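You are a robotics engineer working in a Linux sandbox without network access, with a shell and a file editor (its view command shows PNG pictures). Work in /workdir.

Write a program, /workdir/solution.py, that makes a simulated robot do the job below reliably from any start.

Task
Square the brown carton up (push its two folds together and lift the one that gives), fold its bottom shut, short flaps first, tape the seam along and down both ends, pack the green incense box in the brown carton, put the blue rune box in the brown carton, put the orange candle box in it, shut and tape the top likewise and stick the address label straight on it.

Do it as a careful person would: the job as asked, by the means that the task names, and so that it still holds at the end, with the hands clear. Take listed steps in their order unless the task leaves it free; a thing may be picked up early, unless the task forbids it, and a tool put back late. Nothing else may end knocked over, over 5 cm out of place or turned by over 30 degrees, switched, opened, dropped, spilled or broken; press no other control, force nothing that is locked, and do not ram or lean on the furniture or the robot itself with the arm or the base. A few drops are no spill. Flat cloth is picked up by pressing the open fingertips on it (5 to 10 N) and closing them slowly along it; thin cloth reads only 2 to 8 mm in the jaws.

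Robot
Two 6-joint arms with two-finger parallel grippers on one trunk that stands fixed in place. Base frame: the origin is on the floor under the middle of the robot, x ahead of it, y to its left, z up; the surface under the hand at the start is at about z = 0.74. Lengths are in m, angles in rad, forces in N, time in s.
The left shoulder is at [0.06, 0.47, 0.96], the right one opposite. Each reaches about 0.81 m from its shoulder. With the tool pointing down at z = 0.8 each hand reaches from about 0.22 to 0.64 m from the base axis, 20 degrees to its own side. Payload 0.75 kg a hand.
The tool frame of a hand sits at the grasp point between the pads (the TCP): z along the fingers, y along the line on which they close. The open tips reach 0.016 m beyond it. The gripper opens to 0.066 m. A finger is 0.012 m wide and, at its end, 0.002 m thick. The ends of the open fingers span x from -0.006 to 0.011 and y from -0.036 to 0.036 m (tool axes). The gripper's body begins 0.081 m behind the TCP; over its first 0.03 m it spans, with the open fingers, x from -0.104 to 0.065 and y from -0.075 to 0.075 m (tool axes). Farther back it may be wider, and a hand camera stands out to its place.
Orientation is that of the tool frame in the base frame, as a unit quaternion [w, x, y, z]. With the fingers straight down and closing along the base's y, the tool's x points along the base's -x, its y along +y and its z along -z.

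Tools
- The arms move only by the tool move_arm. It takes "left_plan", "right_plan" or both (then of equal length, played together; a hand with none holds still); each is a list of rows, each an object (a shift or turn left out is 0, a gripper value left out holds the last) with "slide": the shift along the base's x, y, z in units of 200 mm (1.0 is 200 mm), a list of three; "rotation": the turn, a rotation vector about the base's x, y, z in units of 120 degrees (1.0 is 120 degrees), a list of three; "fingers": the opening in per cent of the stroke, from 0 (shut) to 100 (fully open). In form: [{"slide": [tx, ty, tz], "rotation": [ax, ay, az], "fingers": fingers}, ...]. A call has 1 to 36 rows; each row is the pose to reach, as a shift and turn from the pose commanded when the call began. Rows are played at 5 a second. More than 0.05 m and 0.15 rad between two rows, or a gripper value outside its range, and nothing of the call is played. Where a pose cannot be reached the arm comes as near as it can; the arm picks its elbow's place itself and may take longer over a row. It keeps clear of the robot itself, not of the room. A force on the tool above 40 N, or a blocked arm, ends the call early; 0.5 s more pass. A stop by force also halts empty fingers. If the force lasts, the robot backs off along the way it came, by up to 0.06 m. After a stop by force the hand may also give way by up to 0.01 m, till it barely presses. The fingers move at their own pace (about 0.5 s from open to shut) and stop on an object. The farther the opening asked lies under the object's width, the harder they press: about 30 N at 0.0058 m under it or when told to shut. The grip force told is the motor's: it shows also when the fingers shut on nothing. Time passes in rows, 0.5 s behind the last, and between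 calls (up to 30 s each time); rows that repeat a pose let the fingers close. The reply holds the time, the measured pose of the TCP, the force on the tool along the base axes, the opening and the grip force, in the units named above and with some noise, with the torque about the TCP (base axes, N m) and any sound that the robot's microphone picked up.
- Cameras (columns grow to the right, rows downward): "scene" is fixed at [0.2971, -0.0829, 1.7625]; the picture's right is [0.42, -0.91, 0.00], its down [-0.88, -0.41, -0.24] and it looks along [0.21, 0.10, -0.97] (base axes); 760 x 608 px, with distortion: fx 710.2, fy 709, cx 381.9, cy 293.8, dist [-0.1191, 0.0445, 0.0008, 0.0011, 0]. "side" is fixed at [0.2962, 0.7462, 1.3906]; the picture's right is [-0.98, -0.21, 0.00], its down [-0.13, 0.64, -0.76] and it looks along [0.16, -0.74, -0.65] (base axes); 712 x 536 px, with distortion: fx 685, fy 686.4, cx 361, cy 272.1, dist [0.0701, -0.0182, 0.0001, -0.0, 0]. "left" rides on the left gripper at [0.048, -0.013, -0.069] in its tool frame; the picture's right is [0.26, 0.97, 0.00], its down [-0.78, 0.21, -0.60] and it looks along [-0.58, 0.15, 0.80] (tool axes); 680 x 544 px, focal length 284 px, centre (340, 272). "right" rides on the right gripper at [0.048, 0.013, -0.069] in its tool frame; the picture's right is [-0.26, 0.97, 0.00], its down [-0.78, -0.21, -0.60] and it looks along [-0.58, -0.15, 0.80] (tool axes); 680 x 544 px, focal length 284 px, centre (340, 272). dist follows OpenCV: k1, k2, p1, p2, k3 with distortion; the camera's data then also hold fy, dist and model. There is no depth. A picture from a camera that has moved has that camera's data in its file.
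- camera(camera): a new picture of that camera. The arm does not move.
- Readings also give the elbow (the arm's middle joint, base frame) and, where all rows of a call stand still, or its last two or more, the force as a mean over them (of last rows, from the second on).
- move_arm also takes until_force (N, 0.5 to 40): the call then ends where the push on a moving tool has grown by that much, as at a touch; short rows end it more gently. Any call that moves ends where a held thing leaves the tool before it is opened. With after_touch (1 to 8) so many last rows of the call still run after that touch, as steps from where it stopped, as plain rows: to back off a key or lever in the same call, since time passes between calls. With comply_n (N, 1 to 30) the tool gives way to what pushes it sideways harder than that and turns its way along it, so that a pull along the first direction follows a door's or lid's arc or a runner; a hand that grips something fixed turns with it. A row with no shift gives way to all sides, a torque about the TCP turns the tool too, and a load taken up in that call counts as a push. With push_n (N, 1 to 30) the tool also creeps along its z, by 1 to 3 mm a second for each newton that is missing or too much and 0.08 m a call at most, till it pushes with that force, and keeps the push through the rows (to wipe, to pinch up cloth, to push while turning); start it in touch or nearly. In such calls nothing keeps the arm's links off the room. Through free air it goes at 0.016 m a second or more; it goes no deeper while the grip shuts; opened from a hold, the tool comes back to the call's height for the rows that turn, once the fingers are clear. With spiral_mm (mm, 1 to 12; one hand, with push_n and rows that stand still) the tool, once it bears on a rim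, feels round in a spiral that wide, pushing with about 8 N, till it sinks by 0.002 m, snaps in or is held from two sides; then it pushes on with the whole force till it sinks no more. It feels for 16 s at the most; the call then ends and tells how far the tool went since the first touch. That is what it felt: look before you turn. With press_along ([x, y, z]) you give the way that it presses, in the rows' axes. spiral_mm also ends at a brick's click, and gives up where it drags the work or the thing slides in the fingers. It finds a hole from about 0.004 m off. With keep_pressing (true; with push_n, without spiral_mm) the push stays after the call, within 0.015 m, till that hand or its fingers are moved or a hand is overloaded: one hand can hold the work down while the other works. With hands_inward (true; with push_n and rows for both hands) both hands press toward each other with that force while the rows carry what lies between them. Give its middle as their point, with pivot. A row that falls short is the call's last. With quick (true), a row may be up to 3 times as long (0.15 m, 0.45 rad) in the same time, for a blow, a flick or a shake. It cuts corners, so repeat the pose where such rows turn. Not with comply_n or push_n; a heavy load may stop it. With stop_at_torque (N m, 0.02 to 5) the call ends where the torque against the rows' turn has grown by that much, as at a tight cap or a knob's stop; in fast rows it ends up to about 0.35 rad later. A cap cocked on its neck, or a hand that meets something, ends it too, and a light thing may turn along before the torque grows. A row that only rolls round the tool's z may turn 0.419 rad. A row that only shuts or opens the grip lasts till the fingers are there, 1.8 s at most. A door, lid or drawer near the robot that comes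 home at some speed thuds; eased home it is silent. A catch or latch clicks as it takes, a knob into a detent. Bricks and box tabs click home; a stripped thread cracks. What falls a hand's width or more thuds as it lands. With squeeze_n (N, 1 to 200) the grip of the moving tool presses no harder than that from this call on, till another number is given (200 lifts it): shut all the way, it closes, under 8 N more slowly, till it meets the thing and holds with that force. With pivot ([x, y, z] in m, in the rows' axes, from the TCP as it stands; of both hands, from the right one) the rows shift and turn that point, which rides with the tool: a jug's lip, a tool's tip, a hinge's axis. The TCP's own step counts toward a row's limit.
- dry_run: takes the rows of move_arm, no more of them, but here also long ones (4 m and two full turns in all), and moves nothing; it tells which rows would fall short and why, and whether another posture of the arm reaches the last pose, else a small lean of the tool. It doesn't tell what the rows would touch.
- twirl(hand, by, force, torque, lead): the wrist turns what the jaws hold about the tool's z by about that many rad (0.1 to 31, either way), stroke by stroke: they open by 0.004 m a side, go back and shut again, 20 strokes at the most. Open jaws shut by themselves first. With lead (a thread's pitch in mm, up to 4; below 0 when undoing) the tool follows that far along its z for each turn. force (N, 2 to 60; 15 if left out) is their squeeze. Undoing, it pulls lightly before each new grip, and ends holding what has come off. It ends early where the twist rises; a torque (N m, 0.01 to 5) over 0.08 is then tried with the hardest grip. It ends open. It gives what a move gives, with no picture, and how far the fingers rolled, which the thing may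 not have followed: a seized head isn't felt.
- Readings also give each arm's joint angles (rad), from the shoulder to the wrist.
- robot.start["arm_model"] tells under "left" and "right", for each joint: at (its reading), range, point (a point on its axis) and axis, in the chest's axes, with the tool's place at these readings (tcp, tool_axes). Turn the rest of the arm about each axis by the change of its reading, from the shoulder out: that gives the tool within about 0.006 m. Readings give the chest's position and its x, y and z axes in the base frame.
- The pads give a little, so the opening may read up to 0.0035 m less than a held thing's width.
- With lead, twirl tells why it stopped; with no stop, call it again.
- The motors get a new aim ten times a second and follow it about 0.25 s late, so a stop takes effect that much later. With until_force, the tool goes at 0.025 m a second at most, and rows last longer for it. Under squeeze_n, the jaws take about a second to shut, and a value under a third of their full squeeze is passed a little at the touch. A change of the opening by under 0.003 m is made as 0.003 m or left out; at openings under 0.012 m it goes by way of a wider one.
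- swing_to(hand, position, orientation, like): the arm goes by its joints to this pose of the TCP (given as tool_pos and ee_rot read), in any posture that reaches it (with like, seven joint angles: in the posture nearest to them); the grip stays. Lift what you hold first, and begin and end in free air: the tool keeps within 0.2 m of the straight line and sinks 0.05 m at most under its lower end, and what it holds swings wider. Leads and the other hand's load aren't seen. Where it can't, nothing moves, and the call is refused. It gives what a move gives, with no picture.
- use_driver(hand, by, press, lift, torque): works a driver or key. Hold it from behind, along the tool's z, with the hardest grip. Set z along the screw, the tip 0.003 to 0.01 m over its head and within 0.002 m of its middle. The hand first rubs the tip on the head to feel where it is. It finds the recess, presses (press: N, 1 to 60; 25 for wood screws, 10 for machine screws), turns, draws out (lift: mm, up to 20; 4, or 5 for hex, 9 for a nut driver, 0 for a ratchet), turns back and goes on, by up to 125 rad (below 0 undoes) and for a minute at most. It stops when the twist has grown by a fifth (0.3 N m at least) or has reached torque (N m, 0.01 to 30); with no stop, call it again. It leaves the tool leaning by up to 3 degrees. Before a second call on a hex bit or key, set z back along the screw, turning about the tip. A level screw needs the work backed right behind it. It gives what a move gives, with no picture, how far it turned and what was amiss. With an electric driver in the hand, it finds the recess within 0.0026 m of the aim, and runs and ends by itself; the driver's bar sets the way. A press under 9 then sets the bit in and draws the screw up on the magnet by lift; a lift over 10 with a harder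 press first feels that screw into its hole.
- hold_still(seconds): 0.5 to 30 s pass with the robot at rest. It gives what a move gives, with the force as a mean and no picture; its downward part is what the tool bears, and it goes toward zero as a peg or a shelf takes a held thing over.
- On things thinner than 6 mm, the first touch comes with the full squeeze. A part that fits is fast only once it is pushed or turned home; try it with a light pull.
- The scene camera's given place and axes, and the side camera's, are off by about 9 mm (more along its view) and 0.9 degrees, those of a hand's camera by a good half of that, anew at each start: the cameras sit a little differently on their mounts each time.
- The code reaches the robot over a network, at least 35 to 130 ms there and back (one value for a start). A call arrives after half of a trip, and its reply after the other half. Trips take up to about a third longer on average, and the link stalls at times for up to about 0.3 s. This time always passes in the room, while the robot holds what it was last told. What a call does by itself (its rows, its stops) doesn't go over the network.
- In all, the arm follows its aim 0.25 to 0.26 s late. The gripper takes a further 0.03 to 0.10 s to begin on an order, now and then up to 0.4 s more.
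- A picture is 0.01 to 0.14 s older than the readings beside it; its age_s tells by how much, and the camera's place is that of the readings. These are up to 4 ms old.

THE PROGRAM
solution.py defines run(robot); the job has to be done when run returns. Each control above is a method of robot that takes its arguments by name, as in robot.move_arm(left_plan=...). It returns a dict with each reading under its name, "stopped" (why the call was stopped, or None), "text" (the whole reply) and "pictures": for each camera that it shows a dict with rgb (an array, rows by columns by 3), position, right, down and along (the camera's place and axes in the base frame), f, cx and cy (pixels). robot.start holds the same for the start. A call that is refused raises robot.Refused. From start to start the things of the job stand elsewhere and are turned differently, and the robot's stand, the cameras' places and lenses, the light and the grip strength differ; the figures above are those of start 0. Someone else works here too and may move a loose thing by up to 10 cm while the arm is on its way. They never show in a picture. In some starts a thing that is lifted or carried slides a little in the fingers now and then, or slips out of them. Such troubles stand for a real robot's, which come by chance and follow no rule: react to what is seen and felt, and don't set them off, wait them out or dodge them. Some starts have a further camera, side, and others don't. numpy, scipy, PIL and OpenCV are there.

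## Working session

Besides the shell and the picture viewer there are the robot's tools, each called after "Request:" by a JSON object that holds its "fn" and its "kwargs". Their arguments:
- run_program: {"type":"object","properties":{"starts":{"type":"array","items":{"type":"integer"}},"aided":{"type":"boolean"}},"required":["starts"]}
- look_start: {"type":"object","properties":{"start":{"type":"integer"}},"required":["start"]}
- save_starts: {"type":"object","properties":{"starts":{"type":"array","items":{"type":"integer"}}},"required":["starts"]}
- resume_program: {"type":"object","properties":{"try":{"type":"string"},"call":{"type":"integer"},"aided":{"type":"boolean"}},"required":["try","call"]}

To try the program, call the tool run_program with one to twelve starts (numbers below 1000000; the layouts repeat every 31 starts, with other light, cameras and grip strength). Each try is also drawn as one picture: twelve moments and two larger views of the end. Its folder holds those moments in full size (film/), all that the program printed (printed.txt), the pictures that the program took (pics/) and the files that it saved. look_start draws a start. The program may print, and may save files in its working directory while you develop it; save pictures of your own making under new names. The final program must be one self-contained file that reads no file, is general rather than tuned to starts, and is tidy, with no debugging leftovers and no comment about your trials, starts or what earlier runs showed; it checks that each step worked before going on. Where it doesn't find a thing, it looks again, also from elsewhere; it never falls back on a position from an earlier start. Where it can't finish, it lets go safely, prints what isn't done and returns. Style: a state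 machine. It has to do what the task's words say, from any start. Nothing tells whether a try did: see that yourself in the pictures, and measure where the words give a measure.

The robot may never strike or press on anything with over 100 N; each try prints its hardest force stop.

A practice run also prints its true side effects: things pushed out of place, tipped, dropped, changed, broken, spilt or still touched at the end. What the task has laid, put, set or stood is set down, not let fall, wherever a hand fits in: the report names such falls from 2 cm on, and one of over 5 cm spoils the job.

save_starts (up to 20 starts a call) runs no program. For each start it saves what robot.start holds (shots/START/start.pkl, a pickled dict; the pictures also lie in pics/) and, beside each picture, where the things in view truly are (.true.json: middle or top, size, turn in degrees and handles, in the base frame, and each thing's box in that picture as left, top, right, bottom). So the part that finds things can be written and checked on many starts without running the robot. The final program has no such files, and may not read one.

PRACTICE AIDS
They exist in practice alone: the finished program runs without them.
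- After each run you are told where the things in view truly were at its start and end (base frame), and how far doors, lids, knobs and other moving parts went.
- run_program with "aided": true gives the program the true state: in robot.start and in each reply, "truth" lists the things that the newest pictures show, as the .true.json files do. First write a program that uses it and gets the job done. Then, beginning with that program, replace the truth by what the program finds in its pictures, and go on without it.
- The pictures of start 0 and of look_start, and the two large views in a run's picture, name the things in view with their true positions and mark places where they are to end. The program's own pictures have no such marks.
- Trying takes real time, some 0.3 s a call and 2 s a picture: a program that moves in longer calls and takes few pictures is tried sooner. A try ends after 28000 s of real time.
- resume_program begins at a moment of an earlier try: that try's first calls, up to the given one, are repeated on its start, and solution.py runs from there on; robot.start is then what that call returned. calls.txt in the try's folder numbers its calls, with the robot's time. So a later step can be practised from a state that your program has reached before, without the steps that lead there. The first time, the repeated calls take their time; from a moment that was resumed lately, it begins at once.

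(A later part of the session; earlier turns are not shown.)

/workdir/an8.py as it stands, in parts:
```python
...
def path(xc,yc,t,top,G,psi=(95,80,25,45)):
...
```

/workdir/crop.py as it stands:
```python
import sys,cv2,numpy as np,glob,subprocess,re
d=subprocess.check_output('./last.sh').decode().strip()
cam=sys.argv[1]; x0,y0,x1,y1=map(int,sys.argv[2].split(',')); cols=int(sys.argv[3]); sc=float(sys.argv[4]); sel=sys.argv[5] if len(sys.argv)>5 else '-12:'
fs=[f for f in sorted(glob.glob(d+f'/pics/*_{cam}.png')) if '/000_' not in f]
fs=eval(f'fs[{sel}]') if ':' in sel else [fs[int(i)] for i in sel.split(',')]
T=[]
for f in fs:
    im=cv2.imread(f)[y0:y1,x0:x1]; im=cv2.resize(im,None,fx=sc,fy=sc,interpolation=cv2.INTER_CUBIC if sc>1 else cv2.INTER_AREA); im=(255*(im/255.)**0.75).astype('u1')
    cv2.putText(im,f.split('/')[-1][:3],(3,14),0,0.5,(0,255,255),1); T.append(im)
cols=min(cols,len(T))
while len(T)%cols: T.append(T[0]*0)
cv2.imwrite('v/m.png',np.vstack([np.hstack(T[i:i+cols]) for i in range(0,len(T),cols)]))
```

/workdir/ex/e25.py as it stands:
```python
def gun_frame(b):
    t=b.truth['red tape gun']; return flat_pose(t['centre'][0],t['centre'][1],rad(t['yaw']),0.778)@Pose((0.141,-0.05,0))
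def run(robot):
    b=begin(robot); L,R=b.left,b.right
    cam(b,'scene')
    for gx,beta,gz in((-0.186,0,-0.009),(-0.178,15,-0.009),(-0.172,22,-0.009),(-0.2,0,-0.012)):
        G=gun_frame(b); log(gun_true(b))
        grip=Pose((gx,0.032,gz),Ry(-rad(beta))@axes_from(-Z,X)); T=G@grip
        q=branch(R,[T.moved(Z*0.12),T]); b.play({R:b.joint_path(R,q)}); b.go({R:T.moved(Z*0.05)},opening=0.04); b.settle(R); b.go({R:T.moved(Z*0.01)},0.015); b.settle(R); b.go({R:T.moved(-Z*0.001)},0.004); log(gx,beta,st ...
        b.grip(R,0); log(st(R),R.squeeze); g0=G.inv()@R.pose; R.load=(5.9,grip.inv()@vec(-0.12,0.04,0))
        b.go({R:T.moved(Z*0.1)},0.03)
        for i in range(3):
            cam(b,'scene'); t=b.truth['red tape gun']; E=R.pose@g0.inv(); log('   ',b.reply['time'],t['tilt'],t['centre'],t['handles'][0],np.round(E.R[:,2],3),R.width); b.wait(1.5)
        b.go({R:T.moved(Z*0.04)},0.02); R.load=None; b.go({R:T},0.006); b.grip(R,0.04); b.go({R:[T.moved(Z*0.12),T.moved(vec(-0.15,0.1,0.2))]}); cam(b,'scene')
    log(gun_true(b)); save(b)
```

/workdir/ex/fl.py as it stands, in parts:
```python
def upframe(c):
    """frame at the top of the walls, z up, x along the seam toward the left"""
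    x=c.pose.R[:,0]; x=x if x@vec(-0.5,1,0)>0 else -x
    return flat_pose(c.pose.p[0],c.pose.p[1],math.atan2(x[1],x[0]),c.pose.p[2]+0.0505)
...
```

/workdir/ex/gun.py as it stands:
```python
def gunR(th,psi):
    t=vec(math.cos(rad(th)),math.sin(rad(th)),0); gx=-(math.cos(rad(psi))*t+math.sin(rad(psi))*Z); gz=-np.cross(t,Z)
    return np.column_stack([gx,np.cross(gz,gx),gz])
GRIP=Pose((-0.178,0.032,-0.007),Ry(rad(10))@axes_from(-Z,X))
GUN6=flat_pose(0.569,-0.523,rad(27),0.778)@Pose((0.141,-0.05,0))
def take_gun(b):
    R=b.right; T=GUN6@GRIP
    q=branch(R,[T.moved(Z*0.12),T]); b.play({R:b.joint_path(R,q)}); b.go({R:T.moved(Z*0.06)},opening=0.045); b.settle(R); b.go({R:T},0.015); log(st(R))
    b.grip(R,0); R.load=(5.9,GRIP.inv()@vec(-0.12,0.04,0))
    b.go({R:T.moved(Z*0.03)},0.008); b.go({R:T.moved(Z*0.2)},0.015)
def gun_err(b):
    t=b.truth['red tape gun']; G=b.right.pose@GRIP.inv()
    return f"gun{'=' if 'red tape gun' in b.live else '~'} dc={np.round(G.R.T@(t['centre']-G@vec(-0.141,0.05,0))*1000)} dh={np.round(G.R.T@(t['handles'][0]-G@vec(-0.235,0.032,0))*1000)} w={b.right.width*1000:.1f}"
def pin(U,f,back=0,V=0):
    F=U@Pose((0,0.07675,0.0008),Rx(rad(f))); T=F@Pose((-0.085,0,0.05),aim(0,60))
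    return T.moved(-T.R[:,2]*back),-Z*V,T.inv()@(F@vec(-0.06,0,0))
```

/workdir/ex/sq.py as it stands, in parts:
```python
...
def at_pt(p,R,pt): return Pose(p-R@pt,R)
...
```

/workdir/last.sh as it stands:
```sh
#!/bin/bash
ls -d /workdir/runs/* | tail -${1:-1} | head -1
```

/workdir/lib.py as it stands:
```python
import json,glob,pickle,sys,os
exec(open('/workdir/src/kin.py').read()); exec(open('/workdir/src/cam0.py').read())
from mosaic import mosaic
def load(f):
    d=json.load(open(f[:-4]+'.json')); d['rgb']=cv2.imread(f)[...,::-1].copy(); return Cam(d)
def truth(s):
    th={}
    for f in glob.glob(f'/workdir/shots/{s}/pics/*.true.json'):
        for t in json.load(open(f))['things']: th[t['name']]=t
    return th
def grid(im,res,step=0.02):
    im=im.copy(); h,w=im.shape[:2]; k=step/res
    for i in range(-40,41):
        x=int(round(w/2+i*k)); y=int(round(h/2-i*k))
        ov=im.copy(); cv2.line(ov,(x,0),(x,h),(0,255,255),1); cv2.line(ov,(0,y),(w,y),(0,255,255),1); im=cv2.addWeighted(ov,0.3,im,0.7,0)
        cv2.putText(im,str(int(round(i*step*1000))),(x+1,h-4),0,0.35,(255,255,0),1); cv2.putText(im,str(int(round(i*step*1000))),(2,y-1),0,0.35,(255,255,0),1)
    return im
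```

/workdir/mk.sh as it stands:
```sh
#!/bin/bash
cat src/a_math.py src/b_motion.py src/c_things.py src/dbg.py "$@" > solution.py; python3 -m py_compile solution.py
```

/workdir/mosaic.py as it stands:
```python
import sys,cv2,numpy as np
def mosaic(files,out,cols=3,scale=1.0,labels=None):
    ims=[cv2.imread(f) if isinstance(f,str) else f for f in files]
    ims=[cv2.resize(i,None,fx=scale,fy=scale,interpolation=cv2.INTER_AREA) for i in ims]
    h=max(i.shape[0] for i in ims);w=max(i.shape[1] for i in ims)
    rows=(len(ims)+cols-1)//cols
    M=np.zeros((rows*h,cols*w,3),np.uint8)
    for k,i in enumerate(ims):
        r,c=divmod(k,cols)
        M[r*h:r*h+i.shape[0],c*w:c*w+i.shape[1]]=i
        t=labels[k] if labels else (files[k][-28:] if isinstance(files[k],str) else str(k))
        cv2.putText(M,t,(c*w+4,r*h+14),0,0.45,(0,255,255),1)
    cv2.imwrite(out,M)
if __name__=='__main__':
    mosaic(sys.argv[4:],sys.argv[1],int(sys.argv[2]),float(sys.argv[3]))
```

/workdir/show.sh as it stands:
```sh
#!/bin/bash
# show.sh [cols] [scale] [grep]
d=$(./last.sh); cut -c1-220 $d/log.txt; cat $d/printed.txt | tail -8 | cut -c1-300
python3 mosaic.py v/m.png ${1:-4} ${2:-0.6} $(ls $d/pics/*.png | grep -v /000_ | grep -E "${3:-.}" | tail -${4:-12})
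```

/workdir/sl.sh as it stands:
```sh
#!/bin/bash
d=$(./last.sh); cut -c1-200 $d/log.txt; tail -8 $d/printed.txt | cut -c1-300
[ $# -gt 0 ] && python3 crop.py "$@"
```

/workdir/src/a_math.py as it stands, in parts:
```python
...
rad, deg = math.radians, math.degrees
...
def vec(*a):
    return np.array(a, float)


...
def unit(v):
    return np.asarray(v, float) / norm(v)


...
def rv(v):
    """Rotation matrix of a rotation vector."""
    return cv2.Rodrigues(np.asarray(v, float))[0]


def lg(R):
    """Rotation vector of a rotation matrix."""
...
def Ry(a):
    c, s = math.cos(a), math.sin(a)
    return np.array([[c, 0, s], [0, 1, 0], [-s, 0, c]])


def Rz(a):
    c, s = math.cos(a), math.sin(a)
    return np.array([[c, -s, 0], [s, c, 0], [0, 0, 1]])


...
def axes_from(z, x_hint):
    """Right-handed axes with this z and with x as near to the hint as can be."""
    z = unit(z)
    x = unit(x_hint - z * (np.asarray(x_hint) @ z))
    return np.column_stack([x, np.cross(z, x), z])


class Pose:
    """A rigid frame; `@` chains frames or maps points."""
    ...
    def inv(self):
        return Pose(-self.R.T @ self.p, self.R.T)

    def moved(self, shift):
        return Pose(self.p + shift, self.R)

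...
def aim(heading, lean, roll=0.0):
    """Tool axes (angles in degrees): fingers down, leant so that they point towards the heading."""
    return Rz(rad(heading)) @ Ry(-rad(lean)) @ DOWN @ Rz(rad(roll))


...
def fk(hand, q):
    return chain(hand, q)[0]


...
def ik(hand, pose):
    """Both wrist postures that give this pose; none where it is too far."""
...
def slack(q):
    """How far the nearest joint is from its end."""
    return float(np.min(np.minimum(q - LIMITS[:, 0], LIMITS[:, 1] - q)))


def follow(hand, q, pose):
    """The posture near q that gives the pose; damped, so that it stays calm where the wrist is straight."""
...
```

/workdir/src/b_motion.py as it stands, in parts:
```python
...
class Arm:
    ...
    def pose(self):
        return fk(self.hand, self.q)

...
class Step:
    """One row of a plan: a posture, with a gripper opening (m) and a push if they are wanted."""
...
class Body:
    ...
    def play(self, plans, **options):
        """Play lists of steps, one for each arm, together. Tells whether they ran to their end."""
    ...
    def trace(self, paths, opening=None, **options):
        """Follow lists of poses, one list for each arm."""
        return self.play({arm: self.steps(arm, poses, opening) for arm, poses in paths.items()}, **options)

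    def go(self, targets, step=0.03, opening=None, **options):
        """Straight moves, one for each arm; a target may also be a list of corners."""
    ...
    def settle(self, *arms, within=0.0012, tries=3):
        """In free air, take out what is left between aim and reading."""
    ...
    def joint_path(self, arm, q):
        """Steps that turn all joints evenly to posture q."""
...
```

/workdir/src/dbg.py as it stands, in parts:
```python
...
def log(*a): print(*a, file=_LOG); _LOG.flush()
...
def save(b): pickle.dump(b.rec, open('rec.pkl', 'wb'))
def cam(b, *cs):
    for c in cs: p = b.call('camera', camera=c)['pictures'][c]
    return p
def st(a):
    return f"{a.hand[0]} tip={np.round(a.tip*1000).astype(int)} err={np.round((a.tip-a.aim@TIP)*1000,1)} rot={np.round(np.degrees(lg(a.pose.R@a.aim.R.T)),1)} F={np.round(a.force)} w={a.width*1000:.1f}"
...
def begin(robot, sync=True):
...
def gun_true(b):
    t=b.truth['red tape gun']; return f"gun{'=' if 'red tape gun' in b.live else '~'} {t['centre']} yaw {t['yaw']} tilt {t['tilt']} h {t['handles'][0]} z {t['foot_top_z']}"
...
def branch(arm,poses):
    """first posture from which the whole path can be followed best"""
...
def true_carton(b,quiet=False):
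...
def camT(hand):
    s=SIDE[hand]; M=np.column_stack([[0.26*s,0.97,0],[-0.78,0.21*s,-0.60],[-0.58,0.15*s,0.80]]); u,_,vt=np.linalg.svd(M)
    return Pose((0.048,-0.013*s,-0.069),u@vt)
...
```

Request:
{"fn": "run_program", "kwargs": {"starts": [6], "aided": true}}

```text
start 6: the program crashed; ended at 2 s after 3 calls; force stops 0; side effects: none; picture: runs/043_start6/film.png
truly, at the start (base frame, m): brown carton middle [0.465, 0.035, 0.742], turned -90.0 degrees; green incense box middle [0.488, 0.293, 0.762], turned -78.0 degrees; brown carton inside top [0.42, 0.035, 0.818], turned -90.0 degrees; blue rune box middle [0.417, -0.432, 0.765], turned -78.0 degrees; orange candle box middle [0.508, -0.388, 0.774], turned -67.0 degrees; address label middle [0.622, 0.315, 0.824], turned -81.0 degrees; brown carton back bottom flap middle [0.376, -0.115, 0.751], turned to 0.0 degrees (shut 90.0, open 0.0); brown carton left bottom flap middle [0.38, 0.07, 0.748], turned to 0.0 degrees (shut 90.0, open 0.0); brown carton front bottom flap middle [0.376, 0.035, 0.742], turned to 0.0 degrees (shut 90.0, open 0.0); brown carton back wall middle [0.465, -0.115, 0.751], turned to 178.0 degrees (shut 90.0, open 0.0); brown carton left wall middle [0.465, 0.07, 0.748], turned to 2.0 degrees (shut 90.0, open 0.0); brown carton left top flap middle [0.55, 0.07, 0.748], turned to 0.0 degrees (shut 90.0, open 0.0); brown carton back top flap middle [0.554, -0.115, 0.751], turned to 0.0 degrees (shut 90.0, open 0.0); brown carton front top flap middle [0.554, 0.035, 0.742], turned to 0.0 degrees (shut 90.0, open 0.0); order board middle [0.587, 0.309, 0.744], turned -81.0 degrees
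truly, at the end (base frame, m): brown carton middle [0.465, 0.035, 0.742], turned -90.0 degrees; green incense box middle [0.488, 0.293, 0.762], turned -78.0 degrees; brown carton inside top [0.42, 0.035, 0.818], turned -90.0 degrees; blue rune box middle [0.417, -0.432, 0.765], turned -78.0 degrees; orange candle box middle [0.508, -0.388, 0.774], turned -67.0 degrees; address label middle [0.622, 0.315, 0.824], turned -81.0 degrees; brown carton back bottom flap middle [0.376, -0.115, 0.751], turned to 0.0 degrees (shut 90.0, open 0.0); brown carton left bottom flap middle [0.38, 0.07, 0.748], turned to 0.0 degrees (shut 90.0, open 0.0); brown carton front bottom flap middle [0.376, 0.035, 0.742], turned to 0.0 degrees (shut 90.0, open 0.0); brown carton back wall middle [0.465, -0.115, 0.751], turned to 178.0 degrees (shut 90.0, open 0.0); brown carton left wall middle [0.465, 0.07, 0.748], turned to 2.0 degrees (shut 90.0, open 0.0); brown carton left top flap middle [0.55, 0.07, 0.748], turned to 0.0 degrees (shut 90.0, open 0.0); brown carton back top flap middle [0.554, -0.115, 0.751], turned to 0.0 degrees (shut 90.0, open 0.0); brown carton front top flap middle [0.554, 0.035, 0.742], turned to 0.0 degrees (shut 90.0, open 0.0); order board middle [0.587, 0.309, 0.744], turned -81.0 degrees
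truly, parts that move: brown carton back bottom flap turns from 90 (shut) to 0 (open) degrees: 0 at the start, 0 to 0 on the way, 0 at the end; brown carton left bottom flap turns from 90 (shut) to 0 (open) degrees: 0 at the start, 0 to 0 on the way, 0 at the end; brown carton front bottom flap turns from 90 (shut) to 0 (open) degrees: 0 at the start, 0 to 0 on the way, 0 at the end; brown carton back wall turns from 90 (shut) to 0 (open) degrees: 178 at the start, 178 to 178 on the way, 178 at the end; brown carton left wall turns from 90 (shut) to 0 (open) degrees: 2 at the start, 2 to 2 on the way, 2 at the end; brown carton left top flap turns from 90 (shut) to 0 (open) degrees: 0 at the start, 0 to 0 on the way, 0 at the end; brown carton back top flap turns from 90 (shut) to 0 (open) degrees: 0 at the start, 0 to 0 on the way, 0 at the end; brown carton front top flap turns from 90 (shut) to 0 (open) degrees: 0 at the start, 0 to 0 on the way, 0 at the end
Traceback (most recent call last):
  File "solution.py", line 658, in run
    G=gun_frame(b); log(gun_true(b))
  File "solution.py", line 653, in gun_frame
    t=b.truth['red tape gun']; return flat_pose(t['centre'][0],t['centre'][1],rad(t['yaw']),0.778)@Pose((0.141,-0.05,0))
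      ~~~~~~~^^^^^^^^^^^^^^^^
KeyError: 'red tape gun'
```

```bash
cd /workdir; ./sl.sh scene 500,130,760,420 6 1.0 -18:
```

```text
  File "solution.py", line 658, in run
    G=gun_frame(b); log(gun_true(b))
  File "solution.py", line 653, in gun_frame
    t=b.truth['red tape gun']; return flat_pose(t['centre'][0],t['centre'][1],rad(t['yaw']),0.778)@Pose((0.141,-0.05,0))
      ~~~~~~~^^^^^^^^^^^^^^^^
KeyError: 'red tape gun'
```

```bash
cd /workdir; python3 - <<'E'
s=open('ex/e25.py').read()
s=s.replace("""    t=b.truth['red tape gun']; return""","""    if 'red tape gun' not in b.live: return GUN6
    t=b.truth['red tape gun']; return""").replace("cam(b,'scene')\n    for","cam(b,'scene','side')\n    for").replace("G=gun_frame(b); log(gun_true(b))","G=gun_frame(b); log(G.p,deg(G.yaw))").replace("cam(b,'scene'); t=b.truth['red tape gun']; E","cam(b,'scene','side'); t=b.truth.get('red tape gun',dict(tilt=0,centre=0,handles=[0])); E").replace("log('   ',b.reply","log('   ','red tape gun' in b.live,b.reply").replace("0.2))]}); cam(b,'scene')","0.2))]}); cam(b,'scene','side')").replace("log(gun_true(b)); save","save")
open('ex/e25.py','w').write(s)
E
./mk.sh ex/sq.py ex/gun.py ex/e25.py
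```

```text
(no output)
```

Request:
{"fn": "run_program", "kwargs": {"starts": [6], "aided": true}}

```text
start 6: the program ran to its end; ended at 99 s after 95 calls; force stops 3, the hardest at 49 N; side effects: none; picture: runs/044_start6/film.png
truly, at the start (base frame, m): brown carton middle [0.465, 0.035, 0.742], turned -90.0 degrees; green incense box middle [0.488, 0.293, 0.762], turned -78.0 degrees; brown carton inside top [0.42, 0.035, 0.818], turned -90.0 degrees; blue rune box middle [0.417, -0.432, 0.765], turned -78.0 degrees; orange candle box middle [0.508, -0.388, 0.774], turned -67.0 degrees; address label middle [0.622, 0.315, 0.824], turned -81.0 degrees; brown carton back bottom flap middle [0.376, -0.115, 0.751], turned to 0.0 degrees (shut 90.0, open 0.0); brown carton left bottom flap middle [0.38, 0.07, 0.748], turned to 0.0 degrees (shut 90.0, open 0.0); brown carton front bottom flap middle [0.376, 0.035, 0.742], turned to 0.0 degrees (shut 90.0, open 0.0); brown carton back wall middle [0.465, -0.115, 0.751], turned to 178.0 degrees (shut 90.0, open 0.0); brown carton left wall middle [0.465, 0.07, 0.748], turned to 2.0 degrees (shut 90.0, open 0.0); brown carton left top flap middle [0.55, 0.07, 0.748], turned to 0.0 degrees (shut 90.0, open 0.0); brown carton back top flap middle [0.554, -0.115, 0.751], turned to 0.0 degrees (shut 90.0, open 0.0); brown carton front top flap middle [0.554, 0.035, 0.742], turned to 0.0 degrees (shut 90.0, open 0.0); order board middle [0.587, 0.309, 0.744], turned -81.0 degrees
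truly, at the end (base frame, m): brown carton middle [0.465, 0.035, 0.742], turned -90.0 degrees; green incense box middle [0.488, 0.293, 0.762], turned -78.0 degrees; brown carton inside top [0.42, 0.035, 0.818], turned -90.0 degrees; blue rune box middle [0.417, -0.432, 0.765], turned -78.0 degrees; orange candle box middle [0.509, -0.389, 0.774], turned -67.0 degrees; address label middle [0.622, 0.315, 0.824], turned -81.0 degrees; tape gun board middle [0.552, -0.464, 0.744], turned -73.0 degrees; red tape gun middle [0.571, -0.523, 0.778], turned 15.0 degrees; brown carton left bottom flap middle [0.38, 0.07, 0.748], turned to 0.0 degrees (shut 90.0, open 0.0); brown carton front bottom flap middle [0.376, 0.035, 0.742], turned to 0.0 degrees (shut 90.0, open 0.0); brown carton left wall middle [0.465, 0.07, 0.748], turned to 2.0 degrees (shut 90.0, open 0.0); brown carton right bottom flap middle [0.38, -0.15, 0.744], turned to -0.0 degrees (shut 90.0, open 0.0); brown carton left top flap middle [0.55, 0.07, 0.748], turned to 0.0 degrees (shut 90.0, open 0.0); brown carton right wall middle [0.465, -0.15, 0.744], turned to 2.0 degrees (shut 90.0, open 0.0); brown carton back bottom flap middle [0.376, -0.115, 0.751], turned to 0.0 degrees (shut 90.0, open 0.0); brown carton front top flap middle [0.554, 0.035, 0.742], turned to 0.0 degrees (shut 90.0, open 0.0)
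truly, parts that move: brown carton back bottom flap turns from 90 (shut) to 0 (open) degrees: 0 at the start, 0 to 0 on the way, 0 at the end; brown carton left bottom flap turns from 90 (shut) to 0 (open) degrees: 0 at the start, 0 to 0 on the way, 0 at the end; brown carton front bottom flap turns from 90 (shut) to 0 (open) degrees: 0 at the start, 0 to 0 on the way, 0 at the end; brown carton back wall turns from 90 (shut) to 0 (open) degrees: 178 at the start, 178 to 178 on the way, 178 at the end; brown carton left wall turns from 90 (shut) to 0 (open) degrees: 2 at the start, 2 to 2 on the way, 2 at the end; brown carton left top flap turns from 90 (shut) to 0 (open) degrees: 0 at the start, 0 to 0 on the way, 0 at the end; brown carton back top flap turns from 90 (shut) to 0 (open) degrees: 0 at the start, 0 to 0 on the way, 0 at the end; brown carton front top flap turns from 90 (shut) to 0 (open) degrees: 0 at the start, 0 to 0 on the way, 0 at the end
```

```bash
cd /workdir; ./sl.sh scene 500,130,760,420 6 1.0 -18:
```

```text
[ 0.7173 -0.5035  0.778 ] 26.999999999999996
right branch slack 0.50 err 0.0000 [-11.  30.  79.   0.  70. 142.] [-11.  41.  85.   0.  54. 142.]
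-0.186 0 r tip=[ 539 -559  752] err=[-0.7 -1.1 -0.3] rot=[ 0.   0.1 -0.5] F=[-0. -1.  4.] w=40.0
r tip=[ 539 -558  751] err=[-0.4  0.1 -0.8] rot=[ 0.1 -0.1 -0.4] F=[ 2. -0.  7.] w=21.8 33.1
    True 13.0 28 [0.576, -0.522, 0.843] [0.509, -0.572, 0.888] [-0.009 -0.005  1.   ] 0.0218
    True 15.2 29 [0.576, -0.522, 0.843] [0.509, -0.573, 0.888] [-0.008 -0.003  1.   ] 0.0218
    True 17.4 29 [0.576, -0.522, 0.844] [0.509, -0.573, 0.889] [-0.009 -0.004  1.   ] 0.0218
[ 0.7219 -0.5127  0.778 ] 25.0
right branch slack 0.57 err 0.0000 [-14.  25.  90.  12.  54. 135.] [-14.  37.  94.  16.  38. 129.]
-0.178 15 r tip=[ 552 -554  753] err=[-0.7  1.9 -0.2] rot=[0.3 0.2 0.2] F=[-2.  0.  4.] w=39.7
r tip=[ 553 -555  753] err=[ 0.4  1.1 -0.1] rot=[ 0.2 -0.2  0.2] F=[ 2. -1.  6.] w=21.8 33.0
    True 37.8 0 [0.573, -0.525, 0.875] [0.495, -0.58, 0.876] [ 0.009 -0.002  1.   ] 0.0218
    True 40.0 0 [0.573, -0.525, 0.876] [0.496, -0.58, 0.876] [ 0.008 -0.002  1.   ] 0.0218
    True 42.2 0 [0.574, -0.525, 0.877] [0.496, -0.58, 0.877] [ 0.006 -0.     1.   ] 0.0218
[ 0.7189 -0.5117  0.778 ] 25.0
right branch slack 0.59 err 0.0001 [-16.  23.  95.  19.  47. 128.] [-16.  36.  99.  28.  31. 117.]
55 STOP stopped in row 3 (right hand): the force on the tool passed its limit at 49 N (the readings are from after the stop); the commanded pose is now the me
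56 STOP stopped in row 10 (right hand): the force on the tool passed its limit at 43 N (the readings are from after the stop); the commanded pose is now the m
-0.172 22 r tip=[ 567 -553  802] err=[0. 0. 0.] rot=[0. 0. 0.] F=[2. 1. 2.] w=39.8
r tip=[ 567 -554  803] err=[-0.4 -0.2  1.6] rot=[-0.2 -0.   0.2] F=[ 2. -0. -5.] w=0.0 25.6
    True 62.1 0 [0.575, -0.527, 0.778] [0.498, -0.582, 0.778] [0.021 0.007 1.   ] 0.0
    True 64.3 0 [0.575, -0.527, 0.778] [0.498, -0.582, 0.778] [0.023 0.008 1.   ] 0.0
    True 66.5 0 [0.575, -0.527, 0.778] [0.498, -0.582, 0.778] [0.022 0.009 1.   ] 0.0
69 STOP stopped in row 7 (right hand): the force on the tool passed its limit at 40 N (the readings are from after the stop); the commanded pose is now the me
[ 0.7195 -0.5226  0.778 ] 17.000000000000004
right branch slack 0.38 err 0.0000 [-10.  27.  86.   0.  67. 153.] [-10.  39.  91.  -0.  50. 153.]
-0.2 0 r tip=[ 521 -551  749] err=[ 0.2 -1.  -0.2] rot=[-0.1 -0.3 -0.6] F=[2. 1. 3.] w=40.0
r tip=[ 521 -550  749] err=[-0.  -0.7 -0.4] rot=[-0.  -0.2 -0.7] F=[-0. -0.  4.] w=20.2 33.2
    True 84.7 32 [0.577, -0.517, 0.85] [0.506, -0.555, 0.901] [-0.005 -0.     1.   ] 0.0195
    True 86.8 33 [0.577, -0.517, 0.851] [0.506, -0.555, 0.902] [-0.005 -0.     1.   ] 0.0195
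    True 89.1 33 [0.578, -0.517, 0.851] [0.507, -0.555, 0.903] [-0.007 -0.     1.   ] 0.0195
```

```bash
cd /workdir; cat > ex/e26.py <<'E'
def run(robot):
    b=begin(robot); L,R=b.left,b.right
    G=GUN6; c=G@vec(-0.175,0.032,-0.005)
    b.play({R:[Step(R.goal,0.066)]})
    for eye,down in (((-0.18,0.03,0.15),-Y),((-0.2,-0.06,0.12),Y),((-0.22,0.13,0.12),-Y),((-0.17,-0.09,0.10),X),((-0.3,0.0,0.12),X),((-0.02,-0.02,0.14),X),((-0.04,0.05,0.14),X)):
        e=G@vec(*eye); t=c if eye[0]<-0.1 else G@vec(-0.02,0.02,-0.01)
        z=unit(t-e); opts=[]
        for r in range(0,360,15):
            Rc=axes_from(z,X)@Rz(rad(r)); T=Pose(e,Rc)@camT('right').inv()
            low=min((T@vec(*p))[2] for p in((0,0.04,0.016),(0,-0.04,0.016),(0,0.08,-0.09),(0,-0.08,-0.09),(-0.11,0,-0.11)))
            for q in ik('right',T):
                if slack(q)>0.15 and low>0.825: opts.append((np.abs(q-R.goal).sum(),r,q))
        if not opts: log('none',eye); continue
        q=min(opts,key=lambda o:o[0])[2]
        b.go({R:R.aim.moved(Z*0.08-X*0.03)}); b.play({R:b.joint_path(R,follow('right',q,fk('right',q).moved(Z*0.05-X*0.02)))}); b.play({R:b.joint_path(R,q)}); b.settle(R); cam(b,'right')
        P=R.pose@camT('right'); log(eye,len(b.rec),np.round(G.inv()@P.p,4).tolist())
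    save(b)
E
./mk.sh ex/sq.py ex/gun.py ex/e26.py
```

```text
(no output)
```

Request:
{"fn": "run_program", "kwargs": {"starts": [6], "aided": true}}

```text
start 6: the program ran to its end; ended at 9 s after 7 calls; force stops 0; side effects: none; picture: runs/045_start6/film.png
truly, at the start (base frame, m): brown carton middle [0.465, 0.035, 0.742], turned -90.0 degrees; green incense box middle [0.488, 0.293, 0.762], turned -78.0 degrees; brown carton inside top [0.42, 0.035, 0.818], turned -90.0 degrees; blue rune box middle [0.417, -0.432, 0.765], turned -78.0 degrees; orange candle box middle [0.508, -0.388, 0.774], turned -67.0 degrees; address label middle [0.622, 0.315, 0.824], turned -81.0 degrees; brown carton back bottom flap middle [0.376, -0.115, 0.751], turned to 0.0 degrees (shut 90.0, open 0.0); brown carton left bottom flap middle [0.38, 0.07, 0.748], turned to 0.0 degrees (shut 90.0, open 0.0); brown carton front bottom flap middle [0.376, 0.035, 0.742], turned to 0.0 degrees (shut 90.0, open 0.0); brown carton back wall middle [0.465, -0.115, 0.751], turned to 178.0 degrees (shut 90.0, open 0.0); brown carton left wall middle [0.465, 0.07, 0.748], turned to 2.0 degrees (shut 90.0, open 0.0); brown carton left top flap middle [0.55, 0.07, 0.748], turned to 0.0 degrees (shut 90.0, open 0.0); brown carton back top flap middle [0.554, -0.115, 0.751], turned to 0.0 degrees (shut 90.0, open 0.0); brown carton front top flap middle [0.554, 0.035, 0.742], turned to 0.0 degrees (shut 90.0, open 0.0); order board middle [0.587, 0.309, 0.744], turned -81.0 degrees
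truly, at the end (base frame, m): brown carton middle [0.465, 0.035, 0.742], turned -90.0 degrees; green incense box middle [0.488, 0.293, 0.762], turned -78.0 degrees; brown carton inside top [0.42, 0.035, 0.818], turned -90.0 degrees; blue rune box middle [0.417, -0.432, 0.765], turned -78.0 degrees; orange candle box middle [0.508, -0.388, 0.774], turned -67.0 degrees; address label middle [0.622, 0.315, 0.824], turned -81.0 degrees; red tape gun middle [0.569, -0.523, 0.778], turned 27.0 degrees; tape gun board middle [0.552, -0.464, 0.744], turned -73.0 degrees; brown carton left bottom flap middle [0.38, 0.07, 0.748], turned to 0.0 degrees (shut 90.0, open 0.0); brown carton front bottom flap middle [0.376, 0.035, 0.742], turned to 0.0 degrees (shut 90.0, open 0.0); brown carton left wall middle [0.465, 0.07, 0.748], turned to 2.0 degrees (shut 90.0, open 0.0); brown carton left top flap middle [0.55, 0.07, 0.748], turned to 0.0 degrees (shut 90.0, open 0.0); brown carton back bottom flap middle [0.376, -0.115, 0.751], turned to 0.0 degrees (shut 90.0, open 0.0); brown carton front top flap middle [0.554, 0.035, 0.742], turned to 0.0 degrees (shut 90.0, open 0.0); brown carton back wall middle [0.465, -0.115, 0.751], turned to 178.0 degrees (shut 90.0, open 0.0); brown carton back top flap middle [0.554, -0.115, 0.751], turned to 0.0 degrees (shut 90.0, open 0.0)
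truly, parts that move: brown carton back bottom flap turns from 90 (shut) to 0 (open) degrees: 0 at the start, 0 to 0 on the way, 0 at the end; brown carton left bottom flap turns from 90 (shut) to 0 (open) degrees: 0 at the start, 0 to 0 on the way, 0 at the end; brown carton front bottom flap turns from 90 (shut) to 0 (open) degrees: 0 at the start, 0 to 0 on the way, 0 at the end; brown carton back wall turns from 90 (shut) to 0 (open) degrees: 178 at the start, 178 to 178 on the way, 178 at the end; brown carton left wall turns from 90 (shut) to 0 (open) degrees: 2 at the start, 2 to 2 on the way, 2 at the end; brown carton left top flap turns from 90 (shut) to 0 (open) degrees: 0 at the start, 0 to 0 on the way, 0 at the end; brown carton back top flap turns from 90 (shut) to 0 (open) degrees: 0 at the start, 0 to 0 on the way, 0 at the end; brown carton front top flap turns from 90 (shut) to 0 (open) degrees: 0 at the start, 0 to 0 on the way, 0 at the end
```

```bash
cd /workdir; ./sl.sh right 140,72,540,472 3 1.6 -9:
```

```text
(-0.18, 0.03, 0.15) 7 [-0.1803, 0.0303, 0.1502]
none (-0.2, -0.06, 0.12)
none (-0.22, 0.13, 0.12)
none (-0.17, -0.09, 0.1)
none (-0.3, 0.0, 0.12)
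none (-0.02, -0.02, 0.14)
none (-0.04, 0.05, 0.14)
```

View /workdir/v/m.png

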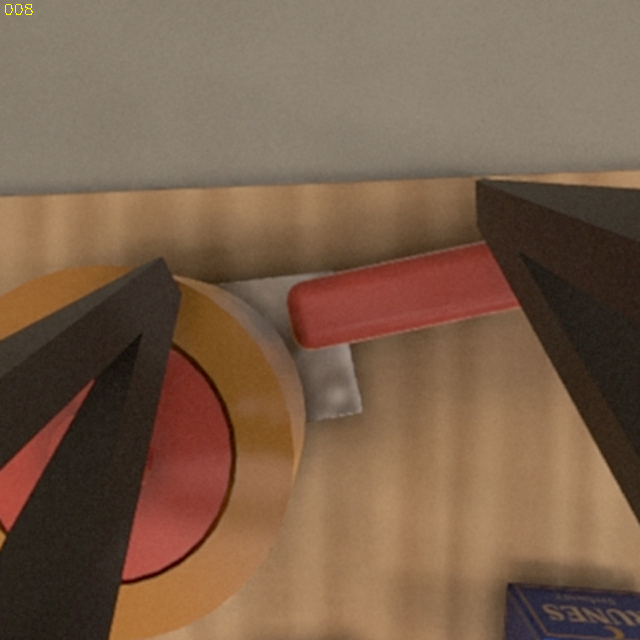

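```bash
cd /workdir; cat an5.py; python3 - <<'E'
exec(open('lib.py').read())
for s in range(31):
    t=truth(s); f=lambda n:(f"{t[n]['centre'][0]:.2f},{t[n]['centre'][1]:5.2f},{t[n]['yaw']:5.0f}" if n in t else ' '*16)
    print(f'{s:2d}','side' if os.path.exists(f'shots/{s}/pics/000_side.png') else '    ','|'.join(f(n) for n in('brown carton','red tape gun','tape gun board','blue rune box','orange candle box','order board','green incense box','address label')))
E
```

```text
from lib import *
ims=[]
for s in range(31):
    T=truth(s); c=T.get('brown carton',{'centre':[0,0],'yaw':0})
    cam=load(f'shots/{s}/pics/000_scene.png')
    im=cam.rect(np.array([0.47,0,0.745]),np.array([0,-1.,0]),np.array([1.,0,0]),420,230,0.0033)[...,::-1].copy()
    for x in(0.2,0.4,0.6): 
        v=int(115-(x-0.47)/0.0033); cv2.line(im,(0,v),(419,v),(0,255,255),1)
    cv2.line(im,(210,0),(210,229),(0,255,255),1)
    cv2.putText(im,f"{s} {c['centre'][0]:.2f} {c['centre'][1]:.2f} {c['yaw']:.0f}",(3,222),0,0.5,(255,255,255),1)
    ims.append(im)
ims+= [ims[0]*0]*4
cv2.imwrite('v/z.png',np.vstack([np.hstack(ims[i:i+5]) for i in range(0,35,5)]))
 0 side 0.47, 0.09,  -90|                |                |0.42,-0.31, -114|0.52,-0.33, -103|0.51, 0.34,   -3|0.51, 0.24,    0|0.52, 0.38,   -3
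 1 side 0.42, 0.01,  -81|0.52,-0.36, -159|0.53,-0.42,  101|0.66,-0.47,   96|0.56,-0.50,  107|                |0.52, 0.26,   -3|0.53, 0.39,   -6
 2 side                 |                |                |0.43,-0.54,  -16|0.44,-0.44,   -5|                |0.39, 0.38,  -86|0.52, 0.38,  -89
 3 side 0.46, 0.03,  -87|                |                |0.51,-0.59,   12|0.46,-0.49,   23|0.51, 0.34, -100|0.41, 0.35,  -97|0.54, 0.33, -100
 4 side 0.36,-0.07,  -79|                |                |0.35,-0.47,  -79|0.44,-0.42,  -68|0.47, 0.28,  -86|0.37, 0.27,  -83|0.50, 0.28,  -86
 5 side 0.48, 0.08,  -90|                |                |0.72,-0.39,  105|0.63,-0.44,  116|0.52, 0.39,  -90|0.41, 0.39,  -87|0.55, 0.39,  -90
 6 side 0.47, 0.04,  -90|                |                |0.42,-0.43,  -78|0.51,-0.39,  -67|0.59, 0.31,  -81|0.49, 0.29,  -78|0.62, 0.32,  -81
 7 side 0.45, 0.03,  -84|0.51,-0.35, -150|0.53,-0.41,  110|0.66,-0.44,  105|0.57,-0.48,  116|                |0.60, 0.31,   84|0.47, 0.33,   81
 8 side 0.47, 0.01, -105|                |                |0.44,-0.35,  -94|0.54,-0.33,  -83|                |0.36, 0.34,  -87|0.50, 0.34,  -90
 9 side 0.44, 0.05,  -79|0.49,-0.36, -175|                |0.59,-0.50,   80|0.49,-0.51,   91|                |0.53, 0.22,    1|0.54, 0.36,   -2
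10 side 0.39,-0.02,  -86|                |                |0.34,-0.57,   -4|0.32,-0.47,    7|0.47, 0.30,  -74|0.38, 0.27,  -71|0.51, 0.31,  -74
11 side 0.49, 0.03,  -91|                |                |0.48,-0.58,    2|0.46,-0.48,   13|0.52, 0.28,  -90|0.41, 0.28,  -87|0.55, 0.28,  -90
12 side 0.42, 0.04,  -88|0.47,-0.34, -164|                |0.60,-0.46,   91|0.51,-0.48,  102|                |0.43, 0.41, -179|0.42, 0.28,  178
13 side                 |0.51,-0.36, -153|                |0.66,-0.45,  102|0.57,-0.49,  113|0.41, 0.35, -177|0.41, 0.45, -174|0.42, 0.32, -177
14 side 0.41, 0.05,  -79|0.48,-0.35,  177|0.47,-0.41,   77|0.57,-0.50,   72|0.47,-0.49,   83|                |0.36, 0.33,  -88|0.49, 0.33,  -91
15 side                 |0.42,-0.45,  -68|                |0.52,-0.30, -173|0.56,-0.40, -162|                |0.54, 0.41,  178|0.53, 0.28,  175
16 side 0.36, 0.14,  -90|0.46,-0.31, -178|                |0.56,-0.46,   77|0.46,-0.46,   88|0.33, 0.41,    4|0.34, 0.31,    7|0.33, 0.45,    4
17 side                 |                |                |0.35,-0.38,  -87|0.45,-0.36,  -76|0.37, 0.33,   -5|0.36, 0.23,   -2|0.37, 0.36,   -5
18 side 0.41, 0.02,  -72|                |                |0.39,-0.33,  -87|0.49,-0.30,  -76|                |0.35, 0.32,  -92|0.49, 0.31,  -95
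19 side 0.50, 0.05,  -91|                |0.56,-0.40,  -88|0.43,-0.33,  -93|0.53,-0.31,  -82|                |0.66, 0.28,   75|0.53, 0.33,   72
20 side 0.41, 0.04,  -90|                |                |0.53,-0.35, -166|0.57,-0.44, -155|0.45, 0.31,  -84|0.35, 0.30,  -81|0.48, 0.32,  -84
21 side 0.46,-0.00, -104|                |                |0.38,-0.37,  -92|0.48,-0.35,  -81|0.50, 0.29,   88|0.60, 0.28,   91|0.46, 0.29,   88
22 side 0.38, 0.04,  -76|                |                |0.50,-0.30,  172|0.51,-0.40, -177|                |0.37, 0.35, -110|0.49, 0.30, -113
23 side                 |                |                |0.57,-0.40, -172|0.60,-0.49, -161|0.51, 0.26,  -94|0.41, 0.27,  -91|0.55, 0.26,  -94
24 side 0.41, 0.06,  -80|                |0.57,-0.40,  -92|0.45,-0.33,  -97|0.55,-0.31,  -86|                |0.58, 0.33,   87|0.45, 0.34,   84
25 side 0.47, 0.04,  -90|                |                |0.46,-0.36, -117|0.55,-0.38, -106|0.47, 0.28,  -90|0.36, 0.28,  -87|0.50, 0.28,  -90
26 side 0.43, 0.07,  -82|0.58,-0.34,  172|                |0.65,-0.51,   67|0.55,-0.49,   78|0.55, 0.39,  -79|0.45, 0.37,  -76|0.58, 0.39,  -79
27 side 0.36, 0.05,  -75|0.58,-0.44,   85|0.52,-0.42,  -15|0.42,-0.52,  -20|0.44,-0.42,   -9|                |0.44, 0.25,  -10|0.47, 0.38,  -13
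28 side 0.33, 0.04,   -6|0.44,-0.48,  100|0.38,-0.48,    0|0.31,-0.60,   -5|0.29,-0.50,    6|                |0.31, 0.33,  -88|0.44, 0.33,  -91
29 side 0.41, 0.09,  -95|                |                |0.39,-0.49,  -19|0.40,-0.39,   -8|0.47, 0.34,  -90|0.36, 0.34,  -87|0.50, 0.34,  -90
30 side 0.47, 0.09,  -90|                |                |0.69,-0.47,   99|0.59,-0.51,  110|0.42, 0.35, -177|0.42, 0.45, -174|0.42, 0.32, -177
```

```bash
cd /workdir; cat > ex/gun2.py <<'E'
def gun_grip(beta,tipx=-0.173,depth=-0.025):
    R=Ry(-rad(beta))@axes_from(-Z,X); return at_pt(vec(tipx,0.032,depth+0.00625*abs(math.sin(rad(beta)))),R,vec(0.00325,0,0.016))
def take2(b,G,beta=15,az=-90,tilt=50):
    """az: where the gun's z tilts to, in its own frame"""
    R=b.right; grip=gun_grip(beta); T=G@grip; pv=vec(0,-0.0125,-0.026)
    def tl(a): 
        K=Pose(pv,rv(np.cross(Z,vec(math.cos(rad(az)),math.sin(rad(az)),0))*rad(a)))@Pose(-pv)
        low=min((K@vec(*p))[2] for p in((0,-0.0125,-0.026),(0.0125,0,-0.026),(0,-0.008,-0.029),(-0.187,0.005,-0.029),(0.008,0,-0.029)))
        return G@K.moved(Z*(-0.029-low))
    az_=az
    q=branch(R,[T.moved(Z*0.12),T,tl(tilt)@grip,(tl(tilt)@grip).moved(Z*0.1-X*0.05)]); b.play({R:b.joint_path(R,q)})
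    b.go({R:T.moved(G.R@vec(-0.006,0,0.06))},opening=0.04); b.settle(R); b.go({R:T.moved(G.R@vec(-0.004,0,0.012))},0.015); b.settle(R); b.go({R:T.moved(-Z*0.001)},0.004); log(st(R))
    b.grip(R,0); grip=G.inv()@R.pose; R.load=(4,grip.inv()@vec(-0.175,0.04,0))
    b.trace({R:[tl(a)@grip for a in np.linspace(0,tilt,11)[1:]]}); log(st(R)); R.load=(5.9,grip.inv()@vec(-0.12,0.04,0))
    b.go({R:R.aim.moved(Z*0.04)},0.012); b.go({R:R.aim.moved(Z*0.12-X*0.06)},0.02)
    return grip
def gerr(b,grip):
    t=b.truth['red tape gun']; G=b.right.pose@grip.inv()
    return f"gun{'=' if 'red tape gun' in b.live else '~'} dc={np.round(G.R.T@(t['centre']-G@vec(-0.141,0.05,0))*1000)} dh={np.round(G.R.T@(t['handles'][0]-G@vec(-0.235,0.032,0))*1000)} w={b.right.width*1000:.1f}"
E
cat > ex/e27.py <<'E'
def run(robot):
    b=begin(robot); L,R=b.left,b.right
    cam(b,'side','scene'); U=upframe(true_carton(b))
    # draw the carton nearer with the left hand
    grip=take2(b,GUN6,15,-75); cam(b,'scene','side'); log(gerr(b,grip),st(R)); log(grip.p,lg(grip.R))
    def G(x,z,psi): return Pose(U@vec(x,0,z),gunR(deg(U.yaw),psi))@grip
    q=branch(R,[G(-0.16,0.02,95),G(-0.126,-0.055,95),G(0,0.012,80),G(0.126,0,25),G(0.126,-0.055,25)])
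    b.play({R:b.joint_path(R,q)}); b.settle(R); cam(b,'side','scene'); log(gerr(b,grip),st(R))
    save(b)
E
./mk.sh ex/sq.py ex/fl.py ex/gun.py ex/gun2.py ex/e27.py
```

```text
(no output)
```

Request:
{"fn": "resume_program", "kwargs": {"try": "041_start6", "call": 140, "aided": true}}

```text
start 6: the program ran to its end; ended at 218 s after 26 calls; force stops 0; side effects: order gun is still touched; picture: runs/046_start6/film.png
truly, at the start (base frame, m): brown carton middle [0.465, 0.035, 0.742], turned -90.0 degrees; green incense box middle [0.488, 0.293, 0.762], turned -78.0 degrees; brown carton inside top [0.42, 0.035, 0.818], turned -90.0 degrees; blue rune box middle [0.417, -0.432, 0.765], turned -78.0 degrees; orange candle box middle [0.508, -0.388, 0.774], turned -67.0 degrees; address label middle [0.622, 0.315, 0.824], turned -81.0 degrees; brown carton back bottom flap middle [0.376, -0.115, 0.751], turned to 0.0 degrees (shut 90.0, open 0.0); brown carton left bottom flap middle [0.38, 0.07, 0.748], turned to 0.0 degrees (shut 90.0, open 0.0); brown carton front bottom flap middle [0.376, 0.035, 0.742], turned to 0.0 degrees (shut 90.0, open 0.0); brown carton back wall middle [0.465, -0.115, 0.751], turned to 178.0 degrees (shut 90.0, open 0.0); brown carton left wall middle [0.465, 0.07, 0.748], turned to 2.0 degrees (shut 90.0, open 0.0); brown carton left top flap middle [0.55, 0.07, 0.748], turned to 0.0 degrees (shut 90.0, open 0.0); brown carton back top flap middle [0.554, -0.115, 0.751], turned to 0.0 degrees (shut 90.0, open 0.0); brown carton front top flap middle [0.554, 0.035, 0.742], turned to 0.0 degrees (shut 90.0, open 0.0); order board middle [0.587, 0.309, 0.744], turned -81.0 degrees
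truly, at the end (base frame, m): brown carton middle [0.373, -0.178, 0.866], turned -47.0 degrees; green incense box middle [0.488, 0.293, 0.762], turned -78.0 degrees; brown carton inside top [0.429, -0.126, 0.911], turned -47.0 degrees; blue rune box middle [0.417, -0.432, 0.765], turned -78.0 degrees; orange candle box middle [0.508, -0.388, 0.774], turned -67.0 degrees; address label middle [0.622, 0.315, 0.824], turned -81.0 degrees; red tape gun middle [0.583, -0.288, 1.074], turned 136.0 degrees; brown carton right bottom flap middle [0.479, -0.18, 0.915], turned to 87.1 degrees (shut 90.0, open 0.0); brown carton right wall middle [0.505, -0.208, 0.866], turned to 89.8 degrees (shut 90.0, open 0.0); brown carton back bottom flap middle [0.464, -0.094, 0.941], turned to 50.7 degrees (shut 90.0, open 0.0); brown carton front bottom flap middle [0.391, -0.162, 0.947], turned to 39.2 degrees (shut 90.0, open 0.0); brown carton back wall middle [0.486, -0.074, 0.866], turned to 90.1 degrees (shut 90.0, open 0.0); brown carton right top flap middle [0.505, -0.208, 0.782], turned to -0.0 degrees (shut 90.0, open 0.0); brown carton left bottom flap middle [0.379, -0.072, 0.915], turned to 86.9 degrees (shut 90.0, open 0.0); order board middle [0.587, 0.309, 0.744], turned -81.0 degrees; label feeder middle [0.647, 0.319, 0.786], turned -81.0 degrees
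truly, parts that move: brown carton back bottom flap turns from 90 (shut) to 0 (open) degrees: 0 at the start, 0 to 52.1 on the way, 50.7 at the end; brown carton left bottom flap turns from 90 (shut) to 0 (open) degrees: 0 at the start, 0 to 87.3 on the way, 86.9 at the end; brown carton front bottom flap turns from 90 (shut) to 0 (open) degrees: 0 at the start, 0 to 49.3 on the way, 39.2 at the end; brown carton back wall turns from 90 (shut) to 0 (open) degrees: 178 at the start, 89.9 to 178 on the way, 90.1 at the end; brown carton left wall turns from 90 (shut) to 0 (open) degrees: 2 at the start, 2 to 90.1 on the way, 89.8 at the end; brown carton left top flap turns from 90 (shut) to 0 (open) degrees: 0 at the start, 0 to 0 on the way, 0 at the end; brown carton back top flap turns from 90 (shut) to 0 (open) degrees: 0 at the start, 0 to 1.6 on the way, 0.8 at the end; brown carton front top flap turns from 90 (shut) to 0 (open) degrees: 0 at the start, 0 to 1.4 on the way, 1.4 at the end
```

```bash
cd /workdir; ./show.sh 3 0.8 . 6
```

```text
#4 TC [ 429. -126.  866.] head 132.9 z [ 0.  0. -1.] skew 89.8 rms 0.9 bb=51 fb=39 lb=87 rb=87
right branch slack 0.03 err 0.1088 [-14.  24.  91.  12.  54. 133.] [-26.  55.  39.  35. 120. 142.]
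r tip=[ 548 -553  753] err=[ 0.2  0.9 -0.5] rot=[-0.   0.1  0. ] F=[-7.  1.  3.] w=40.3
r tip=[ 571 -578  892] err=[-1.5 -0.8 -2.3] rot=[-0.3  0.8 -0.2] F=[-5.  2. -1.] w=21.8
gun= dc=[ 1.  3. -1.] dh=[ 2.  3. -1.] w=21.8 r tip=[ 516 -573 1051] err=[ 0.1  3.1 -0.5] rot=[0.6 0.5 0.6] F=[ 4. -2. -6.] w=21.8
[-0.179   0.0333 -0.01  ] [-3.111  -0.0092 -0.4108]
right branch slack 0.62 err 0.0041 [ 10.   7.  99. -92. -33.  87.] [  88.   34.   94.   75.  -62. -116.]
gun= dc=[-1.  0. -4.] dh=[-1.  0. -4.] w=21.8 r tip=[ 589 -263 1106] err=[-0.  -1.5 -0. ] rot=[ 0.2  0.2 -0.1] F=[-6. -2. -6.] w=21.8
```

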